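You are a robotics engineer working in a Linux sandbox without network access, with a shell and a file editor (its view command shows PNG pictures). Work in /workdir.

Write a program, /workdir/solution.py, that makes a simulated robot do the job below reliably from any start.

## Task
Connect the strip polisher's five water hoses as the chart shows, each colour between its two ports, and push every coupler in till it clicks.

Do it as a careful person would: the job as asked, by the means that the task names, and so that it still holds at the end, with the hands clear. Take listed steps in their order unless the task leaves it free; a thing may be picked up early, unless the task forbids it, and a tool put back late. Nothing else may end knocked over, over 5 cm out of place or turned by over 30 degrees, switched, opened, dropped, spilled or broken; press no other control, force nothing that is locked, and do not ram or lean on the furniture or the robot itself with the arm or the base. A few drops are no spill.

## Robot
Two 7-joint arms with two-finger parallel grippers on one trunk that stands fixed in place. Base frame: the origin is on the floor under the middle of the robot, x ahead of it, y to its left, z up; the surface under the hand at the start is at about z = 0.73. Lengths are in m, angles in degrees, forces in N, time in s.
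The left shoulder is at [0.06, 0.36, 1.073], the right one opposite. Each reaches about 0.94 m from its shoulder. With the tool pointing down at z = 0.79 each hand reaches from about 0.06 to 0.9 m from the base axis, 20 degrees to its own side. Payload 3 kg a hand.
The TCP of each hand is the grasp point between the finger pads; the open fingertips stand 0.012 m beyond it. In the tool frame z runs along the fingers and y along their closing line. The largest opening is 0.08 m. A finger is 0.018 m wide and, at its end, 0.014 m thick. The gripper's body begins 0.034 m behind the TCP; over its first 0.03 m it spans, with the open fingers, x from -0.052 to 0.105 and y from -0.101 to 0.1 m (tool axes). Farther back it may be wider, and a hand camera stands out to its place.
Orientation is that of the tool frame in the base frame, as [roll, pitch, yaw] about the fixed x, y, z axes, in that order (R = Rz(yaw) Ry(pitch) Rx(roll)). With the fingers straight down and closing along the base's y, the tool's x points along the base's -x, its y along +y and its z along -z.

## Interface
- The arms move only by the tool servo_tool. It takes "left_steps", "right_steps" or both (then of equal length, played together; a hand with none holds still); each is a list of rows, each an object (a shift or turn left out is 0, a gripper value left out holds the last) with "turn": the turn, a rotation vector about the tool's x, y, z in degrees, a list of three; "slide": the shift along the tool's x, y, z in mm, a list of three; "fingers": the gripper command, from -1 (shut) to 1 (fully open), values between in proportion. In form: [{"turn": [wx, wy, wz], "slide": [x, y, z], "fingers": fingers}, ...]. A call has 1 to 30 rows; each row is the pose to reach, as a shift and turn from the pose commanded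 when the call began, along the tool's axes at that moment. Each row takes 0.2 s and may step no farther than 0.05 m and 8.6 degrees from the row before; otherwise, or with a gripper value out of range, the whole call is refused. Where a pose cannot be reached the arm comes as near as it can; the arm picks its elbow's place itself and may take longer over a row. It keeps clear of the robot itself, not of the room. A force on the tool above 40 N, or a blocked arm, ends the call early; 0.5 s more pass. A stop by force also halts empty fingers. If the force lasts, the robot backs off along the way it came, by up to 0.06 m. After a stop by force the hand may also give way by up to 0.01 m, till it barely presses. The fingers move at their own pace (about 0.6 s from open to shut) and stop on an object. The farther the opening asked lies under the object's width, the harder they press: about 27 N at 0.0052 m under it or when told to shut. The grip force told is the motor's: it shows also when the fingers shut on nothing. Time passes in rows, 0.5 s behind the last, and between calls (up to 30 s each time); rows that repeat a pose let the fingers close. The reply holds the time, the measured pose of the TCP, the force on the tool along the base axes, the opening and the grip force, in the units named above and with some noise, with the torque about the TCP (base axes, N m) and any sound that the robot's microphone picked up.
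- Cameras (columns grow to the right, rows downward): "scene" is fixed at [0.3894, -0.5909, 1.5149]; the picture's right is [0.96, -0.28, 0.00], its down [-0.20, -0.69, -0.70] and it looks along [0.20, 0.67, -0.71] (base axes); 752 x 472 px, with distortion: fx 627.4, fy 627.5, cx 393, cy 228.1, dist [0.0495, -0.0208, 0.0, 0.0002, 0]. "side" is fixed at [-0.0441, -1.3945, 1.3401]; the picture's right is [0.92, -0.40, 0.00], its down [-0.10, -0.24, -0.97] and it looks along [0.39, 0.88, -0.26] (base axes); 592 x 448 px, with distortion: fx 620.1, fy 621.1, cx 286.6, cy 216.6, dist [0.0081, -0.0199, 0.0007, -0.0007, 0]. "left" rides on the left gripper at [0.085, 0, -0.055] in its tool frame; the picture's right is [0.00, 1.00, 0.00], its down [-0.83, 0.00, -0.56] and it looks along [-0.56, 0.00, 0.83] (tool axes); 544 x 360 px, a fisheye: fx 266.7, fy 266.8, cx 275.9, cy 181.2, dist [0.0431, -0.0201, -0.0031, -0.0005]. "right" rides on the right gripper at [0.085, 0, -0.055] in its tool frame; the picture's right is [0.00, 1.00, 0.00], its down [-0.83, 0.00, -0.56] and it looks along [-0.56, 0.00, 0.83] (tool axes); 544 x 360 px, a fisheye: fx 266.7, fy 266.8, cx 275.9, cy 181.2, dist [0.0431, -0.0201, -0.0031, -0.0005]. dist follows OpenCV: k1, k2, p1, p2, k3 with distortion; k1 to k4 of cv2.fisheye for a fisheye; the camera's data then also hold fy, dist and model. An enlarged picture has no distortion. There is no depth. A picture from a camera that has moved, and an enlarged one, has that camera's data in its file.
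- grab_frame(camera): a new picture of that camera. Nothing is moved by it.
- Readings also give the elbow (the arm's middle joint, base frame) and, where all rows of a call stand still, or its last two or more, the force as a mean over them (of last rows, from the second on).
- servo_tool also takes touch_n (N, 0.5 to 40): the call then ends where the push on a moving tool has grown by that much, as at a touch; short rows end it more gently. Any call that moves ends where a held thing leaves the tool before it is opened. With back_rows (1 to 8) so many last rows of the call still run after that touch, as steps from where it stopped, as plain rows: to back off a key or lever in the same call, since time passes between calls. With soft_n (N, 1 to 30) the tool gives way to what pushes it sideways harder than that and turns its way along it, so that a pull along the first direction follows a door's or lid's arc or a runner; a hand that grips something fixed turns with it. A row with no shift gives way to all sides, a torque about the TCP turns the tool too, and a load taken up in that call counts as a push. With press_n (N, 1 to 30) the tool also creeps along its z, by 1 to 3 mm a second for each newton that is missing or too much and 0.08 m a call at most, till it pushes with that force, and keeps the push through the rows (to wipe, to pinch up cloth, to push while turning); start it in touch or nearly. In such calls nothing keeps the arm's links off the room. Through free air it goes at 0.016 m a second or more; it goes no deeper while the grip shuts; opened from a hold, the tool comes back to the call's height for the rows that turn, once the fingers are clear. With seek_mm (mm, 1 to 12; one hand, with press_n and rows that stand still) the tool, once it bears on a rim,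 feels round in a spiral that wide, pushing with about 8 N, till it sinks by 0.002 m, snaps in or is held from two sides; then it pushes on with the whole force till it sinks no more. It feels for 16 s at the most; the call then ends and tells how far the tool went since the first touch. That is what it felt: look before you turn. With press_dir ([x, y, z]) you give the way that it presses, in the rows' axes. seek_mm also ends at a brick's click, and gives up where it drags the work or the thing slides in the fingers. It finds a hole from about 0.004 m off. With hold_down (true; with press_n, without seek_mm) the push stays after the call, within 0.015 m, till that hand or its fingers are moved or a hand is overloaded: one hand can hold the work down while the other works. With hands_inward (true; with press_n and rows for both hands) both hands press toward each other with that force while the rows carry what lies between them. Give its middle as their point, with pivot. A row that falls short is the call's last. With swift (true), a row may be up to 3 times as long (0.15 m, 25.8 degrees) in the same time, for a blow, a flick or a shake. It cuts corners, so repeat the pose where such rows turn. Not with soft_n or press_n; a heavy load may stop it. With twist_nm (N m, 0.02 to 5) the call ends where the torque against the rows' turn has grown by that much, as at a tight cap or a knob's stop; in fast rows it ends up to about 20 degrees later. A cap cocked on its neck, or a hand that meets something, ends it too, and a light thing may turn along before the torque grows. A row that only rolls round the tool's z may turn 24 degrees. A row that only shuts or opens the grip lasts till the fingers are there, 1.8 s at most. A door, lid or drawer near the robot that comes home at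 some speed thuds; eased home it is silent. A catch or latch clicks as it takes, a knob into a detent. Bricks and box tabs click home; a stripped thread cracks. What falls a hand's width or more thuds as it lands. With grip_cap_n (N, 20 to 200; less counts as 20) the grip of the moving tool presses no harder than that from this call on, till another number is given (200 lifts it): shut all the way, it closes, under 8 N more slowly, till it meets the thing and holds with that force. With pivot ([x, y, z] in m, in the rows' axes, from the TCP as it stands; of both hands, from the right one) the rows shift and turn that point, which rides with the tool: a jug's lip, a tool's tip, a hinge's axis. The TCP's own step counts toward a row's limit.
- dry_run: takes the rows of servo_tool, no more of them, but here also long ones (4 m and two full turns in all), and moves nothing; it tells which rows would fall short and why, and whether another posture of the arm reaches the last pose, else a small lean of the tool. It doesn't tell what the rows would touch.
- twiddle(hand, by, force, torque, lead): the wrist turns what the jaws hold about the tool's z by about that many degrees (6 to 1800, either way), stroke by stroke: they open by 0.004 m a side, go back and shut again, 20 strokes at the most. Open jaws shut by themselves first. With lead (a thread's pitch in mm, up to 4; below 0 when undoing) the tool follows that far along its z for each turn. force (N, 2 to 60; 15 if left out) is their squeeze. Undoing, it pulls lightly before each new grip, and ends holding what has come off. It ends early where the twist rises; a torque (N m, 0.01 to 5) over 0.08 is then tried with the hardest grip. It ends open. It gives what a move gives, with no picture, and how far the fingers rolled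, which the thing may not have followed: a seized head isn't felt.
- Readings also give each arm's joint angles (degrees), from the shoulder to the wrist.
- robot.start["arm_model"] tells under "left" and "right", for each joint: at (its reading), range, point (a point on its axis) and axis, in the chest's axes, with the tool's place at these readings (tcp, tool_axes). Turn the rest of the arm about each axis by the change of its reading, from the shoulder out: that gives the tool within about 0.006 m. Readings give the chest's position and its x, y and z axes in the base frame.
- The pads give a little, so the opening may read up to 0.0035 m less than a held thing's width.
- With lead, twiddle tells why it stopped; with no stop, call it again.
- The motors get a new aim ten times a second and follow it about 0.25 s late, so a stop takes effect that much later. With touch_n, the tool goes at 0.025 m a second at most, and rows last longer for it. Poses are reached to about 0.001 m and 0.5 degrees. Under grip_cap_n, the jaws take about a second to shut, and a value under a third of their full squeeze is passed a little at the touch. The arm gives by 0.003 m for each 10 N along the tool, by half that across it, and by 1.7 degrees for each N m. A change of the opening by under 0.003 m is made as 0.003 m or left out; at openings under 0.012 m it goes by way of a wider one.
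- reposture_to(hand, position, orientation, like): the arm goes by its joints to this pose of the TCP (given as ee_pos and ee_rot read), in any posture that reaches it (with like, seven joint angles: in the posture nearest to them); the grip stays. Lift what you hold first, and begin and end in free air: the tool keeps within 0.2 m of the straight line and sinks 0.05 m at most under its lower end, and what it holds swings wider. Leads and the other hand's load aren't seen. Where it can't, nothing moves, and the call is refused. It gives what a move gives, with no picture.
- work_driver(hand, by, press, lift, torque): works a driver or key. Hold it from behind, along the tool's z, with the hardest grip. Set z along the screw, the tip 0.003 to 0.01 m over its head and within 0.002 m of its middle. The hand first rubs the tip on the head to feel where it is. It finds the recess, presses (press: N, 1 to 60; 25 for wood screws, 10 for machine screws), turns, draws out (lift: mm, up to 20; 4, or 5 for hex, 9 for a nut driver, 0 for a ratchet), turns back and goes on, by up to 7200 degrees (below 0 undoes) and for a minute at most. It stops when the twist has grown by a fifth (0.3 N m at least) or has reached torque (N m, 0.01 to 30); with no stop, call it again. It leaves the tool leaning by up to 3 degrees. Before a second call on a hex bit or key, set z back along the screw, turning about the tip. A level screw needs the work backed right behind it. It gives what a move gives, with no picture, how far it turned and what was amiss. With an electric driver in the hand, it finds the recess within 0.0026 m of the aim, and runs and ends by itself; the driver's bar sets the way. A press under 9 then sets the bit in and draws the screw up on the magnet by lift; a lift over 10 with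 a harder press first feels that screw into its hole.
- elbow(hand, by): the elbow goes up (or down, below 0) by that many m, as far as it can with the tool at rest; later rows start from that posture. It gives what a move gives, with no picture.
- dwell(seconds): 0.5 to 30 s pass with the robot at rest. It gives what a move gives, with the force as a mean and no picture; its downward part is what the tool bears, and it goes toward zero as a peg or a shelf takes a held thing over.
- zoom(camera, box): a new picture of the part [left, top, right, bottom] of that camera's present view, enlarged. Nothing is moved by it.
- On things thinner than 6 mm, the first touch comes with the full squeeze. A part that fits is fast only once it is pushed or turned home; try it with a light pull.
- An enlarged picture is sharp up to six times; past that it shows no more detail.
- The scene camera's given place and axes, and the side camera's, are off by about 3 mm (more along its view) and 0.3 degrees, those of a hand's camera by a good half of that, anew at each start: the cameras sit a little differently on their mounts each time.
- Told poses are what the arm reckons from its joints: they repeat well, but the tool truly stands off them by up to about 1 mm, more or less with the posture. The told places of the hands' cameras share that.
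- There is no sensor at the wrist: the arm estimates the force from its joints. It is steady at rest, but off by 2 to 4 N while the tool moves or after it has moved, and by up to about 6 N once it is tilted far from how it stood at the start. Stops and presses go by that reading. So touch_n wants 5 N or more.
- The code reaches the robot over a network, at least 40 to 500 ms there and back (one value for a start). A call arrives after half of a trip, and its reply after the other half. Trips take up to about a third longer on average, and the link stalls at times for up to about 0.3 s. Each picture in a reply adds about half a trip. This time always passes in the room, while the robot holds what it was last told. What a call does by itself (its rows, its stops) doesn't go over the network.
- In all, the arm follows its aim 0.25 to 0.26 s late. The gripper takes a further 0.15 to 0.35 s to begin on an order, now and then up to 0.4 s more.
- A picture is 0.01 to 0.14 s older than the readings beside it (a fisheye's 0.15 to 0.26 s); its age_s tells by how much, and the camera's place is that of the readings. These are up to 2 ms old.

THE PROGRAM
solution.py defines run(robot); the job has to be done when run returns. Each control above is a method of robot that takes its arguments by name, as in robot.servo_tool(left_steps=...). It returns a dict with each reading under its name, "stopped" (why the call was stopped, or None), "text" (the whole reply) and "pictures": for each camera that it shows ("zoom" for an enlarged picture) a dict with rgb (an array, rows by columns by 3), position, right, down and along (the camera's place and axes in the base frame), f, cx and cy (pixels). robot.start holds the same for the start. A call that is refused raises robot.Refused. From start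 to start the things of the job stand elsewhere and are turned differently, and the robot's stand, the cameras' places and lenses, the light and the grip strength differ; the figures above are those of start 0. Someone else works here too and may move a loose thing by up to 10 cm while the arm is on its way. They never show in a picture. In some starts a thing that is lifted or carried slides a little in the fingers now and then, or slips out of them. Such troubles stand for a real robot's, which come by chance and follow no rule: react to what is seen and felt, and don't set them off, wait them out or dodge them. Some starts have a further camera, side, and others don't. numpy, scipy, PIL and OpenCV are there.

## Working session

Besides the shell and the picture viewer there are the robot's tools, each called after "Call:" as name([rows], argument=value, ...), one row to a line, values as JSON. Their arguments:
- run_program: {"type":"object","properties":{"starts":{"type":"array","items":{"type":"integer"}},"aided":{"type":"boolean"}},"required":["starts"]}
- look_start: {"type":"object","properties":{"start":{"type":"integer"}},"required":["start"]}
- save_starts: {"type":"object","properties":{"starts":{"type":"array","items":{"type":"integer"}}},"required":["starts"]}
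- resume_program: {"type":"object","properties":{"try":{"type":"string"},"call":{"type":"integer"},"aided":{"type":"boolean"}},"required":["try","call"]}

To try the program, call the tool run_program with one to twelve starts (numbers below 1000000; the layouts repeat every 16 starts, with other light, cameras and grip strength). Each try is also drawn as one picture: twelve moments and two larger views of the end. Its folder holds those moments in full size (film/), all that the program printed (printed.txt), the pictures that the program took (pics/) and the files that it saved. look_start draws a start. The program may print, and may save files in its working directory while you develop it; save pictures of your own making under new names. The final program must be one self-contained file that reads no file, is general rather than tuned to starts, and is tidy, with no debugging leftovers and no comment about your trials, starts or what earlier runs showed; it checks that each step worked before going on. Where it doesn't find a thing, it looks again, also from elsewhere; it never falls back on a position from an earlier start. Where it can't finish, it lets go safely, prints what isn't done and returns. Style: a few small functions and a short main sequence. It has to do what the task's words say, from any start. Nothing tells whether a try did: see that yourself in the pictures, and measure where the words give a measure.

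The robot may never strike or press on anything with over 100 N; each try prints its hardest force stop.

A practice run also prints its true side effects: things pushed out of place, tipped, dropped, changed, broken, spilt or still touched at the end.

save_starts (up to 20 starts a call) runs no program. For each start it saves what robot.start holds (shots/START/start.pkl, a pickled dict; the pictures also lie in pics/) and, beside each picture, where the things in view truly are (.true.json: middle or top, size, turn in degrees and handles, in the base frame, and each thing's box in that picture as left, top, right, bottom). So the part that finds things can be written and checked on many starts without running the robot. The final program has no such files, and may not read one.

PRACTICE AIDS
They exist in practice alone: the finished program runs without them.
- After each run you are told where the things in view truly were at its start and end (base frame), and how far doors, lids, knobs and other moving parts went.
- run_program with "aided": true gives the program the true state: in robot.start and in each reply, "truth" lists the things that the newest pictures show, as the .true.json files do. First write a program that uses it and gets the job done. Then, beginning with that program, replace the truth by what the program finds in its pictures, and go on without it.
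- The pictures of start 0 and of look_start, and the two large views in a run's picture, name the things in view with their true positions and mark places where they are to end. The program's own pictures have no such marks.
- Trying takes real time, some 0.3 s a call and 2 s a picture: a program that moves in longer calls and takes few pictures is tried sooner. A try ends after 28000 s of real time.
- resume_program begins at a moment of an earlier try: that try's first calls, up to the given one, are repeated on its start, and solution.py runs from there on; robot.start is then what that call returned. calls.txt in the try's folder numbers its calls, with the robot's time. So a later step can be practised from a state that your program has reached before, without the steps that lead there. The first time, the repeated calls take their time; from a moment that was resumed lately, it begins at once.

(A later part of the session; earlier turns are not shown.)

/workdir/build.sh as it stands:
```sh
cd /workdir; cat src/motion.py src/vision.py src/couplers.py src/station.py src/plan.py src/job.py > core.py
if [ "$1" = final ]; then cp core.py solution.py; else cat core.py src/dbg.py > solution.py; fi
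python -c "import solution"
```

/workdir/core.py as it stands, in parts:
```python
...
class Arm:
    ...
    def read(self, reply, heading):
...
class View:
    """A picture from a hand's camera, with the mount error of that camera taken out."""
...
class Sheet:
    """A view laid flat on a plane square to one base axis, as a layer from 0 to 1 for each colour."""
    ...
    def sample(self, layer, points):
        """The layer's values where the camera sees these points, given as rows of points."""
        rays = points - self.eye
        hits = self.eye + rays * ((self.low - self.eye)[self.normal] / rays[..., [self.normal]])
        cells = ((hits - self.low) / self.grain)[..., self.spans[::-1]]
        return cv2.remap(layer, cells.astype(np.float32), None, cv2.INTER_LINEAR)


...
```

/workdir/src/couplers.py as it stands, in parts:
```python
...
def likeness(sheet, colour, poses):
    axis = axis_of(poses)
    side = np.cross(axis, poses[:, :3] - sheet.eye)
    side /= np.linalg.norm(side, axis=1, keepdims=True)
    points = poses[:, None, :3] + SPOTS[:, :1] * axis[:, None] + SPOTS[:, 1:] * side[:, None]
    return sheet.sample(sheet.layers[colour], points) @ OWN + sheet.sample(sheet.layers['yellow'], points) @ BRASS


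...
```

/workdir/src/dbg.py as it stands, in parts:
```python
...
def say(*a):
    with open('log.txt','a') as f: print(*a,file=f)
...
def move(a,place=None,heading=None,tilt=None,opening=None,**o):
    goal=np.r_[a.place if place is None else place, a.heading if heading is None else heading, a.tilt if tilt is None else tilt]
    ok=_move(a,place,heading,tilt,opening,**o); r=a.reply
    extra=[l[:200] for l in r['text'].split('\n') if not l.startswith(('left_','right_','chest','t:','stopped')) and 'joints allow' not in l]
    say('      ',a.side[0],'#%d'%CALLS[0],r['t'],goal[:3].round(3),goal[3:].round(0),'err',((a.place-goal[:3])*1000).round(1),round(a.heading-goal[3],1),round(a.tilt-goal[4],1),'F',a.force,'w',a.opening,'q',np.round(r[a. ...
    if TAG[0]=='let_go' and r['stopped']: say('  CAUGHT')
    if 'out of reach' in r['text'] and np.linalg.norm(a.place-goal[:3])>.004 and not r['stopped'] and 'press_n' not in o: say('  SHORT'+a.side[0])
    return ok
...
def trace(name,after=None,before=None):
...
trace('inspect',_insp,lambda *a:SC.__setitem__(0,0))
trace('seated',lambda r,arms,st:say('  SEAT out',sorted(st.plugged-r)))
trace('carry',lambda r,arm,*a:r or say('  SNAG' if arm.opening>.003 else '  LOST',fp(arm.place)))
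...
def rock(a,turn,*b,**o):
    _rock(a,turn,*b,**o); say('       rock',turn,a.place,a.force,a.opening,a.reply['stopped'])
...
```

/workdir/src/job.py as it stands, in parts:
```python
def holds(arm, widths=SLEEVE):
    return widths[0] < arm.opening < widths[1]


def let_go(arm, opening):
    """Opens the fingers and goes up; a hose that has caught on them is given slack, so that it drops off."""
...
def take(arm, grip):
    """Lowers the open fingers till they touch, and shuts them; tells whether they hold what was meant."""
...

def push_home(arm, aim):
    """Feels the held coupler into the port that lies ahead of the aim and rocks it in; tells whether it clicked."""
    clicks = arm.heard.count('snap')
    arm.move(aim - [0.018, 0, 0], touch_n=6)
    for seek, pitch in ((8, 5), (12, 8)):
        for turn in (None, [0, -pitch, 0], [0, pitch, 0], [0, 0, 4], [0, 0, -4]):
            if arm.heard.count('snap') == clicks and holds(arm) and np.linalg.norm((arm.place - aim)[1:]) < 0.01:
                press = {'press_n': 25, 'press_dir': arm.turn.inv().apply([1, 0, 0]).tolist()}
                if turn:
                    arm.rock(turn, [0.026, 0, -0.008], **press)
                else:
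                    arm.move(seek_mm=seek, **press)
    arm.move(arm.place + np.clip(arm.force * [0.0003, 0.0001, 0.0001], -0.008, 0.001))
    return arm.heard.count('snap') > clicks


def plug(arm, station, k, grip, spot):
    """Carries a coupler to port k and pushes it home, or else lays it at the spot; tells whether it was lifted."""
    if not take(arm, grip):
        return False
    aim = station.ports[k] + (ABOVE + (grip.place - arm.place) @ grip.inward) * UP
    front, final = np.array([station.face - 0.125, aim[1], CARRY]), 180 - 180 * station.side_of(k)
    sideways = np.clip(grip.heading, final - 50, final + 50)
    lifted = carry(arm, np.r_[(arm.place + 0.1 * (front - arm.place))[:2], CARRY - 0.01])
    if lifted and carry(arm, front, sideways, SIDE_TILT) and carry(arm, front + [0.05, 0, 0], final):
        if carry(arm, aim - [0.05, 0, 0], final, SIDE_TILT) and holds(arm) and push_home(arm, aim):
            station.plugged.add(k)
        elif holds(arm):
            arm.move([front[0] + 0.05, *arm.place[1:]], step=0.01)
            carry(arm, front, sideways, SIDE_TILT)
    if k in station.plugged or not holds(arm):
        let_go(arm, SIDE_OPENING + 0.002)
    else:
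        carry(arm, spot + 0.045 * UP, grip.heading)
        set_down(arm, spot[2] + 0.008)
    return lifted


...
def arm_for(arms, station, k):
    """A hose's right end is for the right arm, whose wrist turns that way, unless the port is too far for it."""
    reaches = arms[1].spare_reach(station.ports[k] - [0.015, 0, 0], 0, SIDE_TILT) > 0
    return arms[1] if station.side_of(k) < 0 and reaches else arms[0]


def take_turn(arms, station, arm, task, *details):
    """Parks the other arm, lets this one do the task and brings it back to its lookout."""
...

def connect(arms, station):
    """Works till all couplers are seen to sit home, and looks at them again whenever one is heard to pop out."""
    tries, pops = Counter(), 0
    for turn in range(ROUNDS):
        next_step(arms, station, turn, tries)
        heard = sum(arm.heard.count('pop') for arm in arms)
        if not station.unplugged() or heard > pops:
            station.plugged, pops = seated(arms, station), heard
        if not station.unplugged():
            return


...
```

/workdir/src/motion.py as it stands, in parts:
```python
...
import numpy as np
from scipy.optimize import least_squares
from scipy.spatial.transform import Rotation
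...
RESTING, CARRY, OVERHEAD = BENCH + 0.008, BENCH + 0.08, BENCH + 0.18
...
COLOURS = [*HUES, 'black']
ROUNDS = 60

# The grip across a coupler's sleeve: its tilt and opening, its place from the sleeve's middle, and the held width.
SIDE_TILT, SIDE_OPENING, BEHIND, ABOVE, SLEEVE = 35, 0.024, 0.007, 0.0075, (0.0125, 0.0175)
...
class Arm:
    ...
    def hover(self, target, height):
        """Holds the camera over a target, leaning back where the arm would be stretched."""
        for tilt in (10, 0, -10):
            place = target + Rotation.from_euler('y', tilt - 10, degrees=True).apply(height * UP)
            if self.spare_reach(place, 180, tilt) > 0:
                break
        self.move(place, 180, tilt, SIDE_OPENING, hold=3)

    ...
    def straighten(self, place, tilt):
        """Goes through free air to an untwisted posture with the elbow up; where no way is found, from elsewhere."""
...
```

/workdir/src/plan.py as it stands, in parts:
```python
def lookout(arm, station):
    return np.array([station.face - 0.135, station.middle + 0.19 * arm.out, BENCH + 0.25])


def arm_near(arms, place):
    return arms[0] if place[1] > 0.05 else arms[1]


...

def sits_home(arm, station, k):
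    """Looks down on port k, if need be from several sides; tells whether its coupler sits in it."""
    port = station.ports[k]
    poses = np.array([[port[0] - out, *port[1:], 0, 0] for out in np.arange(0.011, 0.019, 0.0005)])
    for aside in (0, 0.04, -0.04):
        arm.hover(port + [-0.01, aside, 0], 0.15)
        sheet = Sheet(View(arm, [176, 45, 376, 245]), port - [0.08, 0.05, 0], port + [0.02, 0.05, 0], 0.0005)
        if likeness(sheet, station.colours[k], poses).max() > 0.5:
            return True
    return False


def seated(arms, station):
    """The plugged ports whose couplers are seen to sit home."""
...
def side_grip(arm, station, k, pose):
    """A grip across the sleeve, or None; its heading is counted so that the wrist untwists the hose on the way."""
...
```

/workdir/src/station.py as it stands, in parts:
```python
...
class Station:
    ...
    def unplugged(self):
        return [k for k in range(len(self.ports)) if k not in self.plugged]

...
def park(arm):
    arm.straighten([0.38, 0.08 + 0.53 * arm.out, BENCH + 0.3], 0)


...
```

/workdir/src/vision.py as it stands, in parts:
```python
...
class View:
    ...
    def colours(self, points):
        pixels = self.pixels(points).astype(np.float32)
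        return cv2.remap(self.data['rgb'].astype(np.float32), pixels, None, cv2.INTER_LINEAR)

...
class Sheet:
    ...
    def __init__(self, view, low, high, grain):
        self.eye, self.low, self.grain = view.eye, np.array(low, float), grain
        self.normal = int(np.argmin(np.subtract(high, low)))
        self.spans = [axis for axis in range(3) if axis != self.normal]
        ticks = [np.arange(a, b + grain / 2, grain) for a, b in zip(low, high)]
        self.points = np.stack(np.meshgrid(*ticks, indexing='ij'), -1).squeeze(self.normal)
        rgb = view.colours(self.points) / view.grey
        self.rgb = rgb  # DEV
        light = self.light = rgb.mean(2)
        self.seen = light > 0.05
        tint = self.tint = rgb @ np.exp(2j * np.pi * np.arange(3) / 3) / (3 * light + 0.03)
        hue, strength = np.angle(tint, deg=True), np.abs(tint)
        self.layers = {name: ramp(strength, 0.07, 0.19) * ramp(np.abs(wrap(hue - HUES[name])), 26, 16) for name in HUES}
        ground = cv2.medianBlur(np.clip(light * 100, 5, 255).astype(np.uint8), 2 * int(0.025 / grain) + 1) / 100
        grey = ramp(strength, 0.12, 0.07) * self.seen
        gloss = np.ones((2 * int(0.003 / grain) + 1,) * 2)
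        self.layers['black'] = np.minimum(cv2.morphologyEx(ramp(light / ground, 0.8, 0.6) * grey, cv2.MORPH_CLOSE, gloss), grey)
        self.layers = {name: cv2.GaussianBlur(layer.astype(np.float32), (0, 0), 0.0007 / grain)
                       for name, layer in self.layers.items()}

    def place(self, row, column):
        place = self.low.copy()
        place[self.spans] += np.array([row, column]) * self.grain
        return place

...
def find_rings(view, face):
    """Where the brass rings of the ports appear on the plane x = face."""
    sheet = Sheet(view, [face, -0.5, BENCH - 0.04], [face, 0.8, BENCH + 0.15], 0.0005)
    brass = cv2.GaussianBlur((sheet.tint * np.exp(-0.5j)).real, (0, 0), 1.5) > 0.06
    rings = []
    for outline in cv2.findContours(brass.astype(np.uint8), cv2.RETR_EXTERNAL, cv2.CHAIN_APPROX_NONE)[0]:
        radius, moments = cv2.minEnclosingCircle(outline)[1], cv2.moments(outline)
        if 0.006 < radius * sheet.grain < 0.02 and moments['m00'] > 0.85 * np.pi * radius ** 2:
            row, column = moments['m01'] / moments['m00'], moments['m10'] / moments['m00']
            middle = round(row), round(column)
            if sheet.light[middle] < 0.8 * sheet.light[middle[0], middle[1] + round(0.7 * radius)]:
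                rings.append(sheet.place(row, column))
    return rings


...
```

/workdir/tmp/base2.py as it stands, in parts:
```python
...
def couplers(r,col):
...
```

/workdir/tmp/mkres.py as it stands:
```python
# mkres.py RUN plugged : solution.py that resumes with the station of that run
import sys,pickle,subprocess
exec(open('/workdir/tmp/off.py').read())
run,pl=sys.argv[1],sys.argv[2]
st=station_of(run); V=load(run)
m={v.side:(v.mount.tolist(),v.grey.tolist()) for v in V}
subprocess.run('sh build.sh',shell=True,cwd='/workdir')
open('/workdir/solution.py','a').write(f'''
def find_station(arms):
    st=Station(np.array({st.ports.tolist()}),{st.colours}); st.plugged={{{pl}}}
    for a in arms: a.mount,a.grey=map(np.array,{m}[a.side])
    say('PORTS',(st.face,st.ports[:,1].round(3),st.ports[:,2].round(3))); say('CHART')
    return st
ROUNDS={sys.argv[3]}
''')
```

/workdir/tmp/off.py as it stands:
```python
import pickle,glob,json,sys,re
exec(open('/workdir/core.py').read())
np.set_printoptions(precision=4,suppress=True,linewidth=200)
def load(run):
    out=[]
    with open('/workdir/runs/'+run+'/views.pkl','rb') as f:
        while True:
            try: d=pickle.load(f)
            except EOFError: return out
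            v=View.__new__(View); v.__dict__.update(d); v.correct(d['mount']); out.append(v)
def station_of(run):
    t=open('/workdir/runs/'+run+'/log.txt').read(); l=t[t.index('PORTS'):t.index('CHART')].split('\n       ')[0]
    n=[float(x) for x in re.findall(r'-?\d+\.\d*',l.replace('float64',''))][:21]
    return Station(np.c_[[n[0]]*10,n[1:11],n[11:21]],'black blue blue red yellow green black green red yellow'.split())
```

```bash
cd /workdir && cat > tmp/gap2.py <<'E'
exec(open('/workdir/tmp/off.py').read())
D=pickle.load(open('/workdir/tmp/seatviews.pkl','rb'))
from scipy.ndimage import gaussian_filter1d as gf
def gap_of(sheet,colour,port):
    outs=np.arange(-.007,.014,.0001)
    def profile(layer,offset):
        ends=port+np.array([[1,1,1],[1,-1,1]])*offset
        return sheet.sample(layer,ends[:,None]-np.outer(outs,[1,0,0])).mean(0)
    ring=profile((sheet.tint*np.exp(-.5j)).real,[0,.0097,0])
    rim=profile(sheet.layers[colour],[-.0275,.0066,-.0045])
    a=outs[np.argmax(gf(ring,15)[:140])]; b=outs[np.argmin(gf(rim,6,order=1))]
    return b-a,a
R={}
for run,res in D:
    o=[]
    for k in sorted(res):
        d,port,col=res[k]; v=View.__new__(View); v.__dict__.update(d)
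        sheet=Sheet(v,port-[.08,.05,0],port+[.02,.05,0],.0005)
        g,a=gap_of(sheet,col,port); R.setdefault(k,[]).append(g)
        o.append(f'{g*1000:5.1f}({a*1000:4.1f})')
    print(run,' '.join(o))
print({k:(round(np.median(v)*1000,2),round(np.std(v)*1000,2)) for k,v in sorted(R.items())})
E
python tmp/gap2.py
```

```text
020_start11   0.3(-0.6)   0.5(-0.7)   0.0(-0.9)   0.5(-0.6)   0.5(-0.4)
020_start13   0.3( 0.2)   0.6(-0.2)  -1.6( 0.0)   0.2(-0.6)   0.4(-0.7)
020_start20   0.4(-0.6)   1.7(-0.7)  -1.4( 0.5)   0.7( 0.4)   0.8( 0.1)
020_start28   0.0(-0.3)  -0.1(-0.5)   0.4(-0.7)  -0.1(-0.7)   0.6(-0.7)
020_start31   0.1(-0.2)   0.6(-0.3)   0.0(-0.4)   0.5( 0.0)   0.8(-0.2)
021_start2   0.2(-0.5)   0.7(-0.6)  -1.6(-0.8)  -1.1(-0.4)   0.5(-0.4)
021_start28   0.2(-0.5)   0.5(-0.5)   0.0(-0.5)   0.5(-0.8)   0.5(-0.9)
021_start5  -0.4(-0.7)   0.3(-0.6)  -0.6(-0.1)   0.9(-0.6)   0.4(-0.4)
021_start8  -0.3(-0.2)   0.6(-0.7)   0.3(-0.8)   0.3(-0.5)   0.5(-0.4)
021_start9   0.5(-0.4)   0.8(-0.8)   0.2(-0.9)   0.6( 0.4)   0.5( 0.8)
022_start33  -0.4(-0.6)   0.4(-0.7)  -0.4(-0.6)   0.5( 0.7)   0.4( 0.4)
022_start34   0.4(-0.3)   0.6(-0.3)  -0.7( 0.0)  -1.4( 0.4)   0.4(-0.1)
022_start36  -0.1(-0.2)   0.6(-0.3)  -1.0(-0.4)   0.0( 0.1)   0.6( 0.2)
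022_start37   0.1(-0.2)   0.6(-0.5)  -0.2(-0.4)   0.6( 0.0)   0.5( 0.1)
022_start41   0.2(-0.1)   0.6(-0.1)  -1.3(-0.1)   0.4( 0.1)   0.4( 0.0)
022_start44   0.2( 0.1)   8.8(-7.0)   1.3(-0.5)   0.4(-0.1)   0.2(-0.1)
024_start48   0.0(-0.8)  -0.2(-0.6)   0.0(-1.1)   0.3(-1.0)   0.7(-1.1)  -0.3(-0.9)  -0.3(-0.7)  -0.2(-1.4)   0.3(-1.9)   0.3(-2.0)
024_start51   0.1(-1.1)   0.5(-1.0)   0.0(-0.7)   0.6(-1.1)   0.6(-1.3)   0.1(-0.8)  -0.2(-0.6)  -0.2(-0.9)   0.5(-0.6)   0.4(-0.7)
024_start54   0.0( 0.0)   0.3( 0.1)   1.8(-0.3)   0.9(-0.3)   0.6(-0.4)   0.1(-0.1)   0.0( 0.0)   0.0(-0.1)   0.3(-0.1)   0.3( 0.0)
024_start55   0.4(-0.4)  -0.1(-0.5)   0.1(-0.3)   0.5(-0.6)   0.8(-0.9)  -0.1(-0.5)  -0.1(-0.8)   0.1(-0.3)   0.5(-0.6)   0.5(-0.4)
024_start58   0.1(-0.9)   0.1(-0.8)  -0.1(-0.1)   0.5(-0.9)   0.6(-0.5)  -0.1(-1.0)  -0.1(-0.6)  -0.2(-0.6)   0.2(-0.2)   0.2(-0.3)
024_start60  -0.1(-0.7)   0.3(-0.6)   0.3(-0.7)   0.8(-0.8)   1.0(-1.1)  -0.1(-0.9)  -0.1(-0.7)  -0.2(-0.5)   0.0(-0.2)   0.3(-0.1)
024_start62  -0.2( 0.1)   0.4( 0.0)   0.2(-0.1)   0.5(-0.2)   0.6(-0.5)   0.0(-0.2)  -0.1( 0.0)   0.5(-0.5)   0.3(-0.2)   0.6(-0.1)
024_start63   0.0( 0.3)   0.2( 0.0)  -0.1( 0.1)   1.1(-0.3)   0.9(-1.0)   0.7(-0.7)  -0.1(-0.4)   3.4(-1.2)  -1.7(-0.2)   0.7(-0.4)
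025_start63   0.0( 0.0)   0.8( 0.0)   0.1(-0.1)   0.6(-0.5)   0.6(-0.8)  -0.1(-0.8)  -0.1(-0.7)   0.4(-1.1)   0.4(-0.2)   0.7(-0.3)
025_start65   0.0(-0.1)   0.2( 0.0)   1.6(-0.3)   0.5(-0.5)   0.7(-0.5)  -0.4(-0.5)  -0.3(-0.4)   0.1( 0.0)   0.4( 0.1)   0.4(-0.1)
025_start66   0.0(-0.7)   0.1(-0.6)   0.2(-0.7)   0.5(-1.0)   0.6(-1.2)   0.2(-0.9)   0.1(-0.8)   0.3( 0.4)   0.3( 0.4)   0.2( 0.9)
025_start68  -0.1(-0.3)   0.4(-0.1)   0.0( 0.0)   0.6(-0.1)   0.5( 0.1)  -0.2( 0.1)   0.0( 0.1)  -0.1( 0.1)   0.3( 0.1)   0.5(-0.3)
025_start69  -0.1(-0.5)   0.2(-0.1)  -0.2( 0.0)   0.3(-0.2)   0.5(-0.3)  -0.1(-0.3)   0.1(-0.2)   0.1( 0.2)   0.4( 0.2)   0.4( 0.2)
025_start71  -0.1(-0.3)  -0.1(-0.4)   0.1(-0.2)   0.6(-0.6)   0.9(-0.3)  -0.1(-0.2)  -0.2(-0.4)   0.2( 0.1)   0.6(-0.5)   0.5( 0.3)
025_start72   0.0(-0.6)  -0.4(-0.6)  -0.2(-0.3)   0.4(-0.7)   1.3(-0.8)   0.1(-0.6)   0.3(-0.4)   0.1(-0.3)   0.5(-0.4)   0.5(-0.4)
025_start75   0.1(-0.7)   0.0(-0.7)   0.0(-0.6)   0.6(-0.9)   0.8(-1.0)   0.0(-0.8)  -0.1(-0.8)   0.0(-0.3)   0.4(-0.1)   0.7(-0.2)
025_start76   0.0(-0.5)   0.2(-0.1)   0.0(-0.4)   0.6(-0.6)   0.7(-0.5)   0.4(-0.5)  -0.3(-0.2)  -0.1(-0.6)   0.3(-0.4)   0.3(-0.2)
025_start77  -0.3(-0.8)  -0.2(-0.5)   0.1(-0.2)   0.2(-0.6)   0.4(-0.5)  -0.4(-0.5)  -0.3(-0.3)   0.0(-0.6)   0.2(-0.6)   0.5(-0.7)
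025_start79  -0.9(-1.1)  -0.1(-1.0)   0.0(-0.6)   0.7(-0.9)   0.8(-0.8)   0.1(-0.9)  -0.1(-0.7)   0.1(-0.5)   0.3( 0.1)   0.7(-0.2)
033_start80   0.2( 0.0)   0.3( 0.0)   0.1(-0.2)   0.5(-0.5)   0.8(-0.9)  -0.1(-0.5)  -0.9(-0.8)  -0.2( 0.6)   0.0( 0.2)   0.5( 0.1)
033_start81  -0.2( 0.0)   0.1(-0.1)   0.0( 0.0)   0.5(-0.2)   0.6(-0.4)  -0.3( 0.0)  -0.1( 0.1)  -0.1(-1.4)   0.3(-1.1)   0.6(-0.9)
033_start82   0.0(-0.2)   0.0(-0.5)   0.3(-0.3)   0.8(-0.6)   0.5(-0.3)   0.0(-0.7)   0.0(-0.3)   0.1(-0.8)   0.6(-0.6)   0.4(-0.1)
033_start83  -0.1(-0.3)   0.2(-0.6)   0.1(-0.3)   0.6(-0.6)   0.7(-0.8)  -0.3(-0.5)  -0.4(-0.2)   0.1(-0.3)   0.3( 0.3)   0.3( 0.6)
033_start85   0.1(-0.3)   1.9(-0.1)   0.6(-0.3)   0.6(-0.4)   0.5(-0.5)  -0.2(-0.3)  -0.2(-0.5)  -0.3(-0.5)   0.3( 0.2)   1.2( 0.1)
033_start86  -0.2( 0.1)   0.1( 0.1)   0.0( 0.1)   0.4(-0.2)   0.6(-0.2)   0.1(-0.1)   0.0(-0.3)   0.0(-0.4)   3.0(-0.4)   0.4(-0.6)
033_start88   0.2(-1.0)  -0.2(-0.4)   0.0(-0.7)   0.3(-0.6)   0.7(-0.9)  -0.1(-0.5)   0.1(-0.6)  -0.1(-0.2)   0.2( 0.0)   0.5(-0.1)
033_start89   0.1(-0.9)   0.2(-0.6)   0.0( 0.0)   0.4(-0.2)   0.4(-0.1)  -0.1( 0.2)  -0.1( 0.5)   0.0(-0.4)   0.3(-0.4)   0.2(-0.3)
033_start91   0.1(-0.8)  -0.1(-0.6)  -0.1(-0.2)   0.5(-1.1)   0.4(-0.5)  -0.1(-0.4)   0.0(-0.5)   0.0( 0.2)   0.2( 0.1)   0.4(-0.1)
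033_start92   0.9(-0.2)   0.2(-0.1)   0.1(-0.2)   0.6(-0.6)   0.6(-0.4)   0.1(-0.3)   0.0(-0.5)   0.0(-0.3)   0.3( 0.3)   0.4( 0.4)
033_start93  -0.2( 0.0)   0.1(-0.2)   0.1( 0.1)   0.5(-0.1)   0.7(-0.4)  -0.1(-0.1)  -0.9( 0.5)   0.2( 0.1)   0.2( 0.4)   0.3( 0.0)
033_start95  -0.1( 0.1)  -0.2( 0.5)   0.0( 0.4)   0.5( 0.2)   0.4( 0.2)  -0.2( 0.2)  -0.4( 0.4)   0.0( 0.2)   0.7(-0.5)   0.6(-0.4)
{0: (np.float64(0.0), np.float64(0.27)), 1: (np.float64(0.2), np.float64(1.34)), 2: (np.float64(0.0), np.float64(0.43)), 3: (np.float64(0.6), np.float64(0.25)), 4: (np.float64(0.6), np.float64(0.22)), 5: (np.float64(-0.1), np.float64(0.5)), 6: (np.float64(-0.1), np.float64(0.26)), 7: (np.float64(0.0), np.float64(0.67)), 8: (np.float64(0.3), np.float64(0.54)), 9: (np.float64(0.5), np.float64(0.18))}
```

```bash
cd /workdir && cp -r src old/src_034 && cat > tmp/ed37.py <<'E'
def sub(path,a,b,n=1):
    s=open(path).read(); assert s.count(a)==n,(path,a,s.count(a)); open(path,'w').write(s.replace(a,b))
M,V,S,J,C,P,D='src/motion.py','src/vision.py','src/station.py','src/job.py','src/couplers.py','src/plan.py','src/dbg.py'
sub(M,'from scipy.optimize import','from scipy.ndimage import gaussian_filter1d\nfrom scipy.optimize import')
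sub(M,'''ROUNDS = 60
''','''ROUNDS = 60
SEAT = 0.0145  # from a port to the middle of the sleeve that sits home in it
''')
sub(V,'''        tint = self.tint = rgb @ np.exp(2j * np.pi * np.arange(3) / 3) / (3 * light + 0.03)
''','''        tint = rgb @ np.exp(2j * np.pi * np.arange(3) / 3) / (3 * light + 0.03)
        self.brass = (tint * np.exp(-0.5j)).real
''')
sub(V,'''cv2.GaussianBlur((sheet.tint * np.exp(-0.5j)).real, (0, 0), 1.5)''','''cv2.GaussianBlur(sheet.brass, (0, 0), 1.5)''')
open(C,'a').write('''

def seat_gap(sheet, colour, port):
    """How far a coupler stands out of its seat, measured from the port's ring to the near rim of the sleeve."""
    outs = np.arange(-0.003, 0.013, 0.0001)
    lines = port - np.outer(outs, [1, 0, 0])
    ring, rim = (sheet.sample(layer, np.array([lines + [x, y, z], lines + [x, -y, z]])).mean(0) for layer, (x, y, z) in
                 ((sheet.brass, (0, 0.0097, 0)), (sheet.layers[colour], (-0.013 - SEAT, 0.0066, -0.0045))))
    middle = np.argmax(gaussian_filter1d(ring, 15, mode='nearest')[outs < 0.003])
    return outs[np.argmin(gaussian_filter1d(rim, 6, order=1))] - outs[middle]
''')
s=open(S).read(); s=s[:s.index('def sits_home')]+'''def look_at_seat(arm, station, k):
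    """Looks down on port k, if need be from several sides; gives its coupler's gap, or None if it isn't there."""
    port, colour = station.ports[k], station.colours[k]
    poses = np.array([[port[0] - SEAT - gap, *port[1:], 0, 0] for gap in np.arange(-0.003, 0.011, 0.0005)])
    for aside in (0, 0.04, -0.04):
        arm.hover(port + [-0.01, aside, 0], 0.15)
        sheet = Sheet(View(arm, [176, 45, 376, 245]), port - [0.08, 0.05, 0], port + [0.02, 0.05, 0], 0.0005)
        if likeness(sheet, colour, poses).max() > 0.5:
            return seat_gap(sheet, colour, port)
    return None


def seat_gaps(arms, station):
    """How far the couplers stand out of the plugged ports; those that have come out altogether are left out."""
    gaps = {}
    for arm, idle in (arms, arms[::-1]):
        park(idle)
        arm.straighten(lookout(arm, station), 15)
        ports = [k for k in sorted(station.plugged) if arm is arm_near(arms, station.ports[k])]
        gaps.update({k: look_at_seat(arm, station, k) for k in ports})
        arm.move([station.face - 0.12, arm.place[1], OVERHEAD + 0.05])
    return {k: gap for k, gap in gaps.items() if gap is not None}
'''
open(S,'w').write(s)
s=open(J).read(); a=s.index('def push_home'); b=s.index('def plug(')
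s=s[:a]+'''def push(arm, seek=None, turn=None):
    """Presses the held coupler toward the ports, while it feels round for the hole or rocks about its tip."""
    press = {'press_n': 25, 'press_dir': arm.turn.inv().apply([1, 0, 0]).tolist()}
    if turn:
        arm.rock(turn, [0.026, 0, -0.008], **press)
    else:
        arm.move(seek_mm=seek, **press)


def ease_off(arm):
    arm.move(arm.place + np.clip(arm.force * [0.0003, 0.0001, 0.0001], -0.008, 0.001))


def push_home(arm, aim):
    """Feels the held coupler into the port that lies ahead of the aim and rocks it in; tells whether it clicked."""
    clicks = arm.heard.count('snap')
    arm.move(aim - [0.018, 0, 0], touch_n=6)
    for seek, pitch in ((8, 5), (12, 8)):
        for turn in (None, [0, -pitch, 0], [0, pitch, 0], [0, 0, 4], [0, 0, -4]):
            if arm.heard.count('snap') == clicks and holds(arm) and np.linalg.norm((arm.place - aim)[1:]) < 0.01:
                push(arm, seek, turn)
    ease_off(arm)
    return arm.heard.count('snap') > clicks


def push_again(arm, station, k, gap):
    """Takes the coupler that stands out of port k by this gap, and pushes it in."""
    arm.straighten(lookout(arm, station), 15)
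    grip = side_grip(arm, station, k, np.r_[station.ports[k] - [SEAT + gap, 0, 0], 0, 0])
    if grip and take(arm, grip):
        for pitch in (-3, 3):
            push(arm, turn=[0, pitch, 0])
        ease_off(arm)
        let_go(arm, SIDE_OPENING + 0.002)


'''+s[b:]
open(J,'w').write(s)
sub(J,'''def connect(arms, station):''','''def check_seats(arms, station):
    """Pushes in again the couplers that stand out; one that is gone, or is out past its catch, counts as unplugged."""
    gaps = seat_gaps(arms, station)
    for _ in range(3):
        if proud := [k for k in gaps if gaps[k] > 0.0011]:
            for k in proud:
                take_turn(arms, station, arm_for(arms, station, k), push_again, k, gaps[k])
            gaps = seat_gaps(arms, station)
    station.plugged = {k for k in gaps if gaps[k] < 0.004}


def connect(arms, station):''')
sub(J,'''            station.plugged, pops = seated(arms, station), heard
''','''            check_seats(arms, station)
        pops = heard
''')
sub(D,'''trace('seated',lambda r,arms,st:say('  SEAT out',sorted(st.plugged-r)))''','''trace('seat_gaps',lambda r,arms,st:say('  SEAT',sorted(st.plugged-set(r)) or '',*[f'{k}:{g*1000:.1f}' for k,g in r.items() if g>.0008]))
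trace('push_again',None,lambda arm,st,k,g:say('  AGAIN',k))''')
E
python tmp/ed37.py && sh build.sh && cat > tmp/gap3.py <<'E'
exec(open('/workdir/tmp/off.py').read())
D=pickle.load(open('/workdir/tmp/seatviews.pkl','rb'))
for run,res in D:
    o=[]
    for k in sorted(res):
        d,port,col=res[k]; v=View.__new__(View); v.__dict__.update(d)
        sheet=Sheet(v,port-[.08,.05,0],port+[.02,.05,0],.0005)
        g=seat_gap(sheet,col,port)
        if g>.0008 or g<-.001: o.append(f'{k}:{g*1000:.1f}')
    if o: print(run,' '.join(o))
E
python tmp/gap3.py; tail -3 runs/033_start86/calls.txt; tail -2 runs/024_start63/calls.txt; tail -2 runs/033_start85/calls.txt
```

```text
492 1234.8 s servo_tool
493 1236.0 s reposture_to
494 1238.5 s reposture_to
864 1754.4 s reposture_to
865 1756.9 s reposture_to
770 1563.3 s reposture_to
771 1565.6 s reposture_toTraceback (most recent call last):
  File "/workdir/tmp/ed37.py", line 25, in <module>
    s=open(S).read(); s=s[:s.index('def sits_home')]+'''def look_at_seat(arm, station, k):
                           ~~~~~~~^^^^^^^^^^^^^^^^^
ValueError: substring not found
python3.13: can't open file '/workdir/tmp/gap3.py': [Errno 2] No such file or directory
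```

```bash
cd /workdir && cp old/src_034/*.py src/ && grep -n "def sits_home\|def clutter\|def lookout\|def seated" src/*.py && python - <<'E'
s=open('/workdir/tmp/ed37.py').read()
s=s.replace("s=open(S).read(); s=s[:s.index('def sits_home')]+'''","s=open(P).read(); rest=s[s.index('def clutter'):]; s=s[:s.index('def sits_home')]+'''").replace("open(S,'w').write(s)","open(P,'w').write(s+'\\n\\n'+rest)")
open('/workdir/tmp/ed37.py','w').write(s)
E
python tmp/ed37.py && sh build.sh && cat > tmp/gap3.py <<'E'
exec(open('/workdir/tmp/off.py').read())
D=pickle.load(open('/workdir/tmp/seatviews.pkl','rb'))
for run,res in D:
    o=[]
    for k in sorted(res):
        d,port,col=res[k]; v=View.__new__(View); v.__dict__.update(d)
        sheet=Sheet(v,port-[.08,.05,0],port+[.02,.05,0],.0005)
        g=seat_gap(sheet,col,port)
        if g>.0008 or g<-.001: o.append(f'{k}:{g*1000:.1f}')
    if o: print(run,' '.join(o))
E
python tmp/gap3.py
```

```text
src/plan.py:3:def lookout(arm, station):
src/plan.py:59:def sits_home(arm, station, k):
src/plan.py:71:def seated(arms, station):
src/plan.py:83:def clutter(sheets, places, heading, colours, margin):
020_start13 5:-1.5
020_start20 3:1.9 5:-1.4
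020_start31 9:1.1
021_start2 5:-1.1
021_start28 9:0.9
021_start5 7:1.2
021_start9 3:1.0
022_start34 7:-1.3
022_start41 5:-1.2
022_start44 1:4.8 4:1.4
024_start48 4:0.9 8:1.4 9:1.4
024_start51 1:0.9 3:0.9 4:1.2
024_start54 2:1.8 3:0.9
024_start55 4:1.0 8:1.1
024_start60 3:0.9 4:1.3
024_start62 7:1.4
024_start63 3:1.1 4:1.5 5:0.9 7:4.1 8:-1.2 9:1.2
025_start63 4:0.9 7:1.7 9:1.3
025_start65 2:1.7
025_start66 4:1.2
025_start71 4:0.9 8:1.1
025_start72 4:1.4
025_start75 4:1.2
025_start79 3:0.9 4:0.9 9:1.0
033_start80 4:1.0
033_start81 7:1.2 9:0.9
033_start82 3:1.0 8:0.9
033_start83 4:1.0
033_start85 1:1.9 9:1.3
033_start86 8:3.2
033_start88 4:1.0
033_start92 0:1.0
033_start95 8:1.2 9:1.0
```

```bash
cd /workdir && python - <<'E'
exec(open('tmp/ed37.py').read().split("sub(M,'from")[0])
sub(C,'np.arange(-0.003, 0.013, 0.0001)','np.arange(-0.007, 0.013, 0.0001)')
sub(C,"np.argmax(gaussian_filter1d(ring, 15, mode='nearest')[outs < 0.003])","np.argmax(gaussian_filter1d(ring, 15) - (abs(outs) > 0.003))")
E
sh build.sh; python tmp/gap3.py
```

```text
020_start13 5:-1.6
020_start20 3:1.7 5:-1.4 9:0.8
020_start31 9:0.8
021_start2 5:-1.6 7:-1.1
021_start5 7:0.9
021_start9 3:0.8
022_start34 7:-1.4
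022_start36 5:-1.0
022_start41 5:-1.3
022_start44 1:4.8 4:1.3
024_start54 2:1.8 3:0.9
024_start55 4:0.8
024_start60 3:0.8 4:1.0
024_start63 3:1.1 4:0.9 7:3.4 8:-1.7
025_start63 1:0.8
025_start65 2:1.6
025_start71 4:0.9
025_start72 4:1.3
025_start75 4:0.8
025_start79 4:0.8
033_start80 4:0.8
033_start82 3:0.8
033_start85 1:1.9 9:1.2
033_start86 8:3.0
033_start92 0:0.9
```

```bash
cd /workdir && python tmp/mkres.py 033_start86 0,1,2,3,4,5,6,7,8,9 1 && tail -8 solution.py | cut -c1-150
```

```text
    say('END',NOW[0],ST[0] and sorted(ST[0].plugged)); print('END',NOW[0],ST[0] and len(ST[0].plugged))

def find_station(arms):
    st=Station(np.array([[0.6774, 0.456, 0.782], [0.6774, 0.388, 0.782], [0.6774, 0.298, 0.782], [0.6774, 0.254, 0.782], [0.6774, 0.21, 0.782], [0.677
    for a in arms: a.mount,a.grey=map(np.array,{'left': ([0.0006865975026446128, 0.0012262053254958154, -0.001433501624326489, -0.001904814435175099, 
    say('PORTS',(st.face,st.ports[:,1].round(3),st.ports[:,2].round(3))); say('CHART')
    return st
ROUNDS=1
```

Call:
resume_program(try="033_start86", call=494)

```text
start 86: the program ran to its end; ended at 1377 s after 75 calls; force stops 0; side effects: none; picture: runs/035_start86/film.png
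truly, at the start (base frame, m): blue hose middle [0.622, 0.192, 0.734]; blue coupler middle [0.619, 0.349, 0.738], turned -6.0 degrees; blue coupler middle [0.624, 0.034, 0.738], turned -5.0 degrees; yellow hose middle [0.595, 0.143, 0.734]; yellow coupler middle [0.572, 0.414, 0.738], turned -2.0 degrees; yellow coupler middle [0.616, -0.129, 0.738], turned -1.0 degrees; red hose middle [0.536, 0.137, 0.734]; red coupler middle [0.528, 0.39, 0.738], turned -1.0 degrees; red coupler middle [0.542, -0.115, 0.738], turned 0.0 degrees; black hose middle [0.491, 0.15, 0.734]; black coupler middle [0.476, 0.432, 0.738], turned -3.0 degrees; black coupler middle [0.505, -0.133, 0.738], turned -2.0 degrees; green hose middle [0.433, 0.156, 0.734]; green coupler middle [0.444, 0.338, 0.738], turned -8.0 degrees; green coupler middle [0.425, -0.026, 0.738], turned -9.0 degrees
truly, at the end (base frame, m): blue hose middle [0.581, 0.341, 0.779]; blue coupler middle [0.666, 0.387, 0.782], turned -91.0 degrees; blue coupler middle [0.666, 0.296, 0.782], turned -90.0 degrees; yellow hose middle [0.564, 0.022, 0.754]; yellow coupler middle [0.666, 0.208, 0.782], turned -68.0 degrees; yellow coupler middle [0.666, -0.164, 0.782], turned 140.0 degrees; red hose middle [0.565, 0.085, 0.76]; red coupler middle [0.666, 0.252, 0.782], turned -101.0 degrees; red coupler middle [0.666, -0.08, 0.781], turned 176.0 degrees; black hose middle [0.557, 0.258, 0.76]; black coupler middle [0.666, 0.454, 0.782], turned 103.0 degrees; black coupler middle [0.666, 0.068, 0.772], turned 14.0 degrees; green hose middle [0.575, 0.083, 0.765]; green coupler middle [0.666, 0.164, 0.782], turned -61.0 degrees; green coupler middle [0.666, 0.005, 0.782], turned 159.0 degrees; slotted rail middle [0.433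, 0.72, 0.742], turned -89.0 degrees
END 1376.4 10
```

```bash
cd /workdir && sed -n '/SEAT/,$p' runs/035_start86/log.txt | sed -E 's/ +/ /g; s/\[ /[/g; s/([ [-])0\./\1./g; s/ q \[[^]]*\]//' | grep -v '\[180. 1[05].\]' | cut -c1-200
```

```text
 SEAT 8:3.0
 AGAIN 8
 r #34 1299.1 [.653 -.079 .91 ] [360. 35.] err [.6 .4 . ] -.1 -.1 F [-2.6 . .2] w .024 
 r #35 1300.7 [.653 -.079 .84 ] [360. 35.] err [-.5 -.2 .3] -.2 .1 F [-3.4 -.7 -.5] w .024 
 r #36 1303.0 [.653 -.079 .812] [360. 35.] err [.7 .8 -.1] -.1 -.1 F [-1.6 -.4 .4] w .024 
 r #37 1306.5 [.653 -.079 .786] [360. 35.] err [-.4 -.3 -.7] .1 -.1 F [-1.7 -1.4 1.1] w .024 touch_n 
 r #38 1307.6 [.652 -.079 .787] [360. 35.] err [.2 . .8] -.0 .1 F [-1.6 -1.5 1.5] w .024 
 r #39 1309.4 [.653 -.079 .787] [360. 35.] err [-.2 .2 -.3] .0 .0 F [-1.3 -.8 1.5] w .0153 
 S5
 rock [0, -3, 0] [.6553 -.0793 .7872] [-25.2 -4.8 4.5] .0153 None
 rock [0, 3, 0] [.6555 -.0794 .7868] [-22.9 -5.4 4.8] .0153 None
 r #42 1315.2 [.649 -.08 .787] [360. 34.] err [6.8 .4 -.6] .2 .3 F [-5.8 .4 1.3] w .0153 
 r #43 1317.2 [.655 -.08 .787] [360. 34.] err [1.8 -.3 .7] .0 .4 F [-3. -.7 1. ] w .0264 
 r #44 1320.2 [.643 -.08 .838] [360. 35.] err [-.1 .5 .4] .0 .0 F [-1.7 -.1 -.1] w .0264 touch_n 
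 r #45 1324.0 [.643 -.079 .91 ] [360. 35.] err [-.6 -.3 -.6] -.1 -.0 F [-3.3 -1.7 .4] w .0704 touch_n 
 r #46 1325.8 [.507 -.08 .93 ] [360. 35.] err [-.4 . . ] .1 .3 F [-2.3 -1.8 1.2] w .0704 
 SEAT 
END 1376.4 [0, 1, 2, 3, 4, 5, 6, 7, 8, 9]
```

```bash
cd /workdir && python tmp/mkres.py 033_start85 0,1,2,3,4,5,6,7,8,9 1
```

```text
(no output)
```

Call:
resume_program(try="033_start85", call=771)

```text
start 85: the program ran to its end; ended at 1714 s after 92 calls; force stops 0; side effects: none; picture: runs/036_start85/film.png
truly, at the start (base frame, m): blue hose middle [0.653, 0.276, 0.734]; blue coupler middle [0.652, 0.433, 0.738], turned -7.0 degrees; blue coupler middle [0.653, 0.118, 0.738], turned -6.0 degrees; yellow hose middle [0.571, 0.209, 0.734]; yellow coupler middle [0.563, 0.482, 0.738], turned -5.0 degrees; yellow coupler middle [0.576, -0.063, 0.738], turned -4.0 degrees; red hose middle [0.529, 0.235, 0.734]; red coupler middle [0.52, 0.487, 0.738], turned -1.0 degrees; red coupler middle [0.537, -0.018, 0.738], turned 0.0 degrees; black hose middle [0.468, 0.177, 0.734]; black coupler middle [0.434, 0.457, 0.738], turned -1.0 degrees; black coupler middle [0.503, -0.103, 0.738], turned 5.0 degrees; green hose middle [0.464, 0.163, 0.737]; green coupler middle [0.544, 0.326, 0.739], turned -129.0 degrees; green coupler middle [0.42, -0.012, 0.738], turned 2.0 degrees
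truly, at the end (base frame, m): blue hose middle [0.587, 0.423, 0.793]; blue coupler middle [0.666, 0.486, 0.781], turned -88.0 degrees; blue coupler middle [0.666, 0.396, 0.781], turned -90.0 degrees; yellow hose middle [0.564, 0.125, 0.754]; yellow coupler middle [0.666, 0.308, 0.782], turned -87.0 degrees; yellow coupler middle [0.666, -0.065, 0.781], turned -179.0 degrees; red hose middle [0.565, 0.185, 0.761]; red coupler middle [0.666, 0.352, 0.782], turned -150.0 degrees; red coupler middle [0.666, 0.021, 0.782], turned -168.0 degrees; black hose middle [0.556, 0.357, 0.761]; black coupler middle [0.666, 0.554, 0.782], turned -98.0 degrees; black coupler middle [0.666, 0.168, 0.772], turned 16.0 degrees; green hose middle [0.576, 0.186, 0.77]; green coupler middle [0.666, 0.264, 0.782], turned 90.0 degrees; green coupler middle [0.666, 0.105, 0.782], turned 90.0 degrees; slotted rail middle [0.433, 0.82, 0.742], turned -89.0 degrees
END 1713.6 10
```

```bash
cd /workdir && sed -n '/SEAT/,$p' runs/036_start85/log.txt | sed -E 's/ +/ /g; s/\[ /[/g; s/([ [-])0\./\1./g; s/ q \[[^]]*\]//' | grep -v '\[180. 1[05].\]' | cut -c1-200; python tmp/mkres.py 024_start63 0,1,2,3,4,5,6,7,8,9 1
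```

```text
 SEAT 1:1.8 9:1.2
 AGAIN 1
 l #34 1614.2 [.654 .486 .91 ] [. 35.] err [.5 -.7 .1] .4 .0 F [-.3 -.4 1.4] w .0243 
 l #35 1616.1 [.654 .486 .84 ] [. 35.] err [-.8 1.7 .3] -.1 -.2 F [.7 -1.2 2.8] w .0243 
 l #36 1617.2 [.654 .486 .812] [. 35.] err [-.4 -.6 -.1] .2 .4 F [.1 -1.8 2. ] w .0243 
 l #37 1621.2 [.654 .486 .786] [. 35.] err [.8 -.7 -.4] .1 -.0 F [.3 -1.4 3.1] w .0243 touch_n 
 l #38 1621.9 [.655 .485 .787] [. 35.] err [.1 .7 .2] -.0 -.4 F [1. -2.1 1.5] w .0243 
 l #39 1623.3 [.655 .486 .787] [. 35.] err [. -.1 -.2] .0 .0 F [.6 -2.3 2. ] w .0153 
 S5
 rock [0, -3, 0] [.6573 .4863 .7867] [-26.7 -4.4 3.8] .0153 None
 rock [0, 3, 0] [.6575 .4863 .7863] [-23.3 -3.3 4.5] .0153 None
 l #42 1628.0 [.651 .486 .787] [-. 34.] err [6.9 .2 -.6] .0 .5 F [-5.5 -1.9 1.7] w .0153 
 l #43 1629.9 [.657 .486 .786] [. 35.] err [-.1 . . ] .0 -.1 F [-.1 -1.5 2.3] w .0264 
 l #44 1632.6 [.643 .486 .837] [. 35.] err [1.7 -1.2 1.4] .0 .7 F [.4 -2.1 1.1] w .0264 touch_n 
 l #45 1636.1 [.645 .485 .91 ] [. 35.] err [.4 .1 . ] .0 -.1 F [2.3 -2.8 2.4] w .0702 touch_n 
 l #46 1637.4 [.508 .485 .93 ] [. 35.] err [-.2 1.2 .8] .1 .3 F [.3 -1.8 1.5] w .0702 
 AGAIN 9
 r #51 1651.5 [.655 -.065 .91 ] [360. 35.] err [-.4 .5 -.4] -.3 .0 F [-.3 3. .7] w .0238 
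 r #52 1652.7 [.655 -.065 .84 ] [360. 35.] err [-.2 .1 -.2] .0 .1 F [-1. 2.3 .4] w .0238 
 r #53 1653.9 [.655 -.065 .812] [360. 35.] err [.8 -.5 . ] .2 -.3 F [-1.1 1.6 2.5] w .0238 
 r #54 1657.0 [.655 -.065 .786] [360. 35.] err [-.5 . -.4] -.0 .3 F [.5 1.4 1.1] w .0238 touch_n 
 r #55 1657.8 [.654 -.065 .787] [360. 35.] err [.2 -.1 .5] .0 .0 F [.8 3.5 .6] w .0238 
 r #56 1659.2 [.655 -.065 .787] [360. 35.] err [. -.4 . ] -.2 -.3 F [-.2 2. .3] w .0151 
 S5
 rock [0, -3, 0] [.6554 -.0653 .7873] [-23.7 -4.9 4.2] .0151 None
 rock [0, 3, 0] [.6553 -.0655 .7866] [-24.3 -5.6 4.4] .0151 None
 r #59 1663.9 [.648 -.066 .787] [360. 35.] err [7.2 .5 -.6] .1 .2 F [-4.1 1.6 1.1] w .0151 
 r #60 1665.5 [.655 -.066 .786] [360. 35.] err [2.3 -.4 1.3] .0 -.1 F [.4 2.3 .7] w .0262 
 r #61 1668.1 [.643 -.066 .838] [360. 35.] err [-.7 -.2 -.3] .1 .0 F [-.3 1.2 -.3] w .0262 touch_n 
 r #62 1671.5 [.643 -.066 .91 ] [360. 35.] err [. -.2 -.2] -.1 .3 F [-.5 2.2 .1] w .0704 touch_n 
 r #63 1672.9 [.508 -.066 .93 ] [360. 35.] err [-.5 -.3 .2] .2 .1 F [.6 2.5 .5] w .0704 
 SEAT 
END 1713.6 [0, 1, 2, 3, 4, 5, 6, 7, 8, 9]
```

Call:
resume_program(try="024_start63", call=865)

```text
start 63: the program ran to its end; ended at 2011 s after 160 calls; force stops 0; side effects: none; picture: runs/037_start63/film.png
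truly, at the start (base frame, m): blue hose middle [0.746, 0.271, 0.734]; blue coupler middle [0.747, 0.428, 0.738], turned -4.0 degrees; blue coupler middle [0.755, 0.114, 0.738], turned 1.0 degrees; yellow hose middle [0.714, 0.164, 0.735]; yellow coupler middle [0.663, 0.431, 0.739], turned -73.0 degrees; yellow coupler middle [0.74, -0.107, 0.738], turned 4.0 degrees; red hose middle [0.674, 0.25, 0.734]; red coupler middle [0.617, 0.496, 0.738], turned 10.0 degrees; red coupler middle [0.698, 0.0, 0.738], turned -1.0 degrees; black hose middle [0.64, 0.258, 0.737]; black coupler middle [0.719, 0.528, 0.738], turned 160.0 degrees; black coupler middle [0.613, -0.017, 0.738], turned 10.0 degrees; green hose middle [0.604, 0.067, 0.736]; green coupler middle [0.608, 0.25, 0.738], turned 159.0 degrees; green coupler middle [0.599, -0.115, 0.738], turned 6.0 degrees
truly, at the end (base frame, m): blue hose middle [0.683, 0.397, 0.769]; blue coupler middle [0.766, 0.437, 0.781], turned 13.0 degrees; blue coupler middle [0.766, 0.346, 0.782], turned -58.0 degrees; yellow hose middle [0.665, 0.073, 0.754]; yellow coupler middle [0.766, 0.258, 0.782], turned -30.0 degrees; yellow coupler middle [0.766, -0.114, 0.782], turned -146.0 degrees; red hose middle [0.672, 0.148, 0.757]; red coupler middle [0.766, 0.302, 0.781], turned 16.0 degrees; red coupler middle [0.766, -0.029, 0.782], turned 118.0 degrees; black hose middle [0.662, 0.31, 0.756]; black coupler middle [0.766, 0.504, 0.782], turned -68.0 degrees; black coupler middle [0.766, 0.118, 0.772], turned -56.0 degrees; green hose middle [0.678, 0.146, 0.795]; green coupler middle [0.766, 0.214, 0.781], turned 84.0 degrees; green coupler middle [0.766, 0.055, 0.781], turned 91.0 degrees; slotted rail middle [0.533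, 0.77, 0.742], turned -89.0 degrees
END 2011.2 10
```

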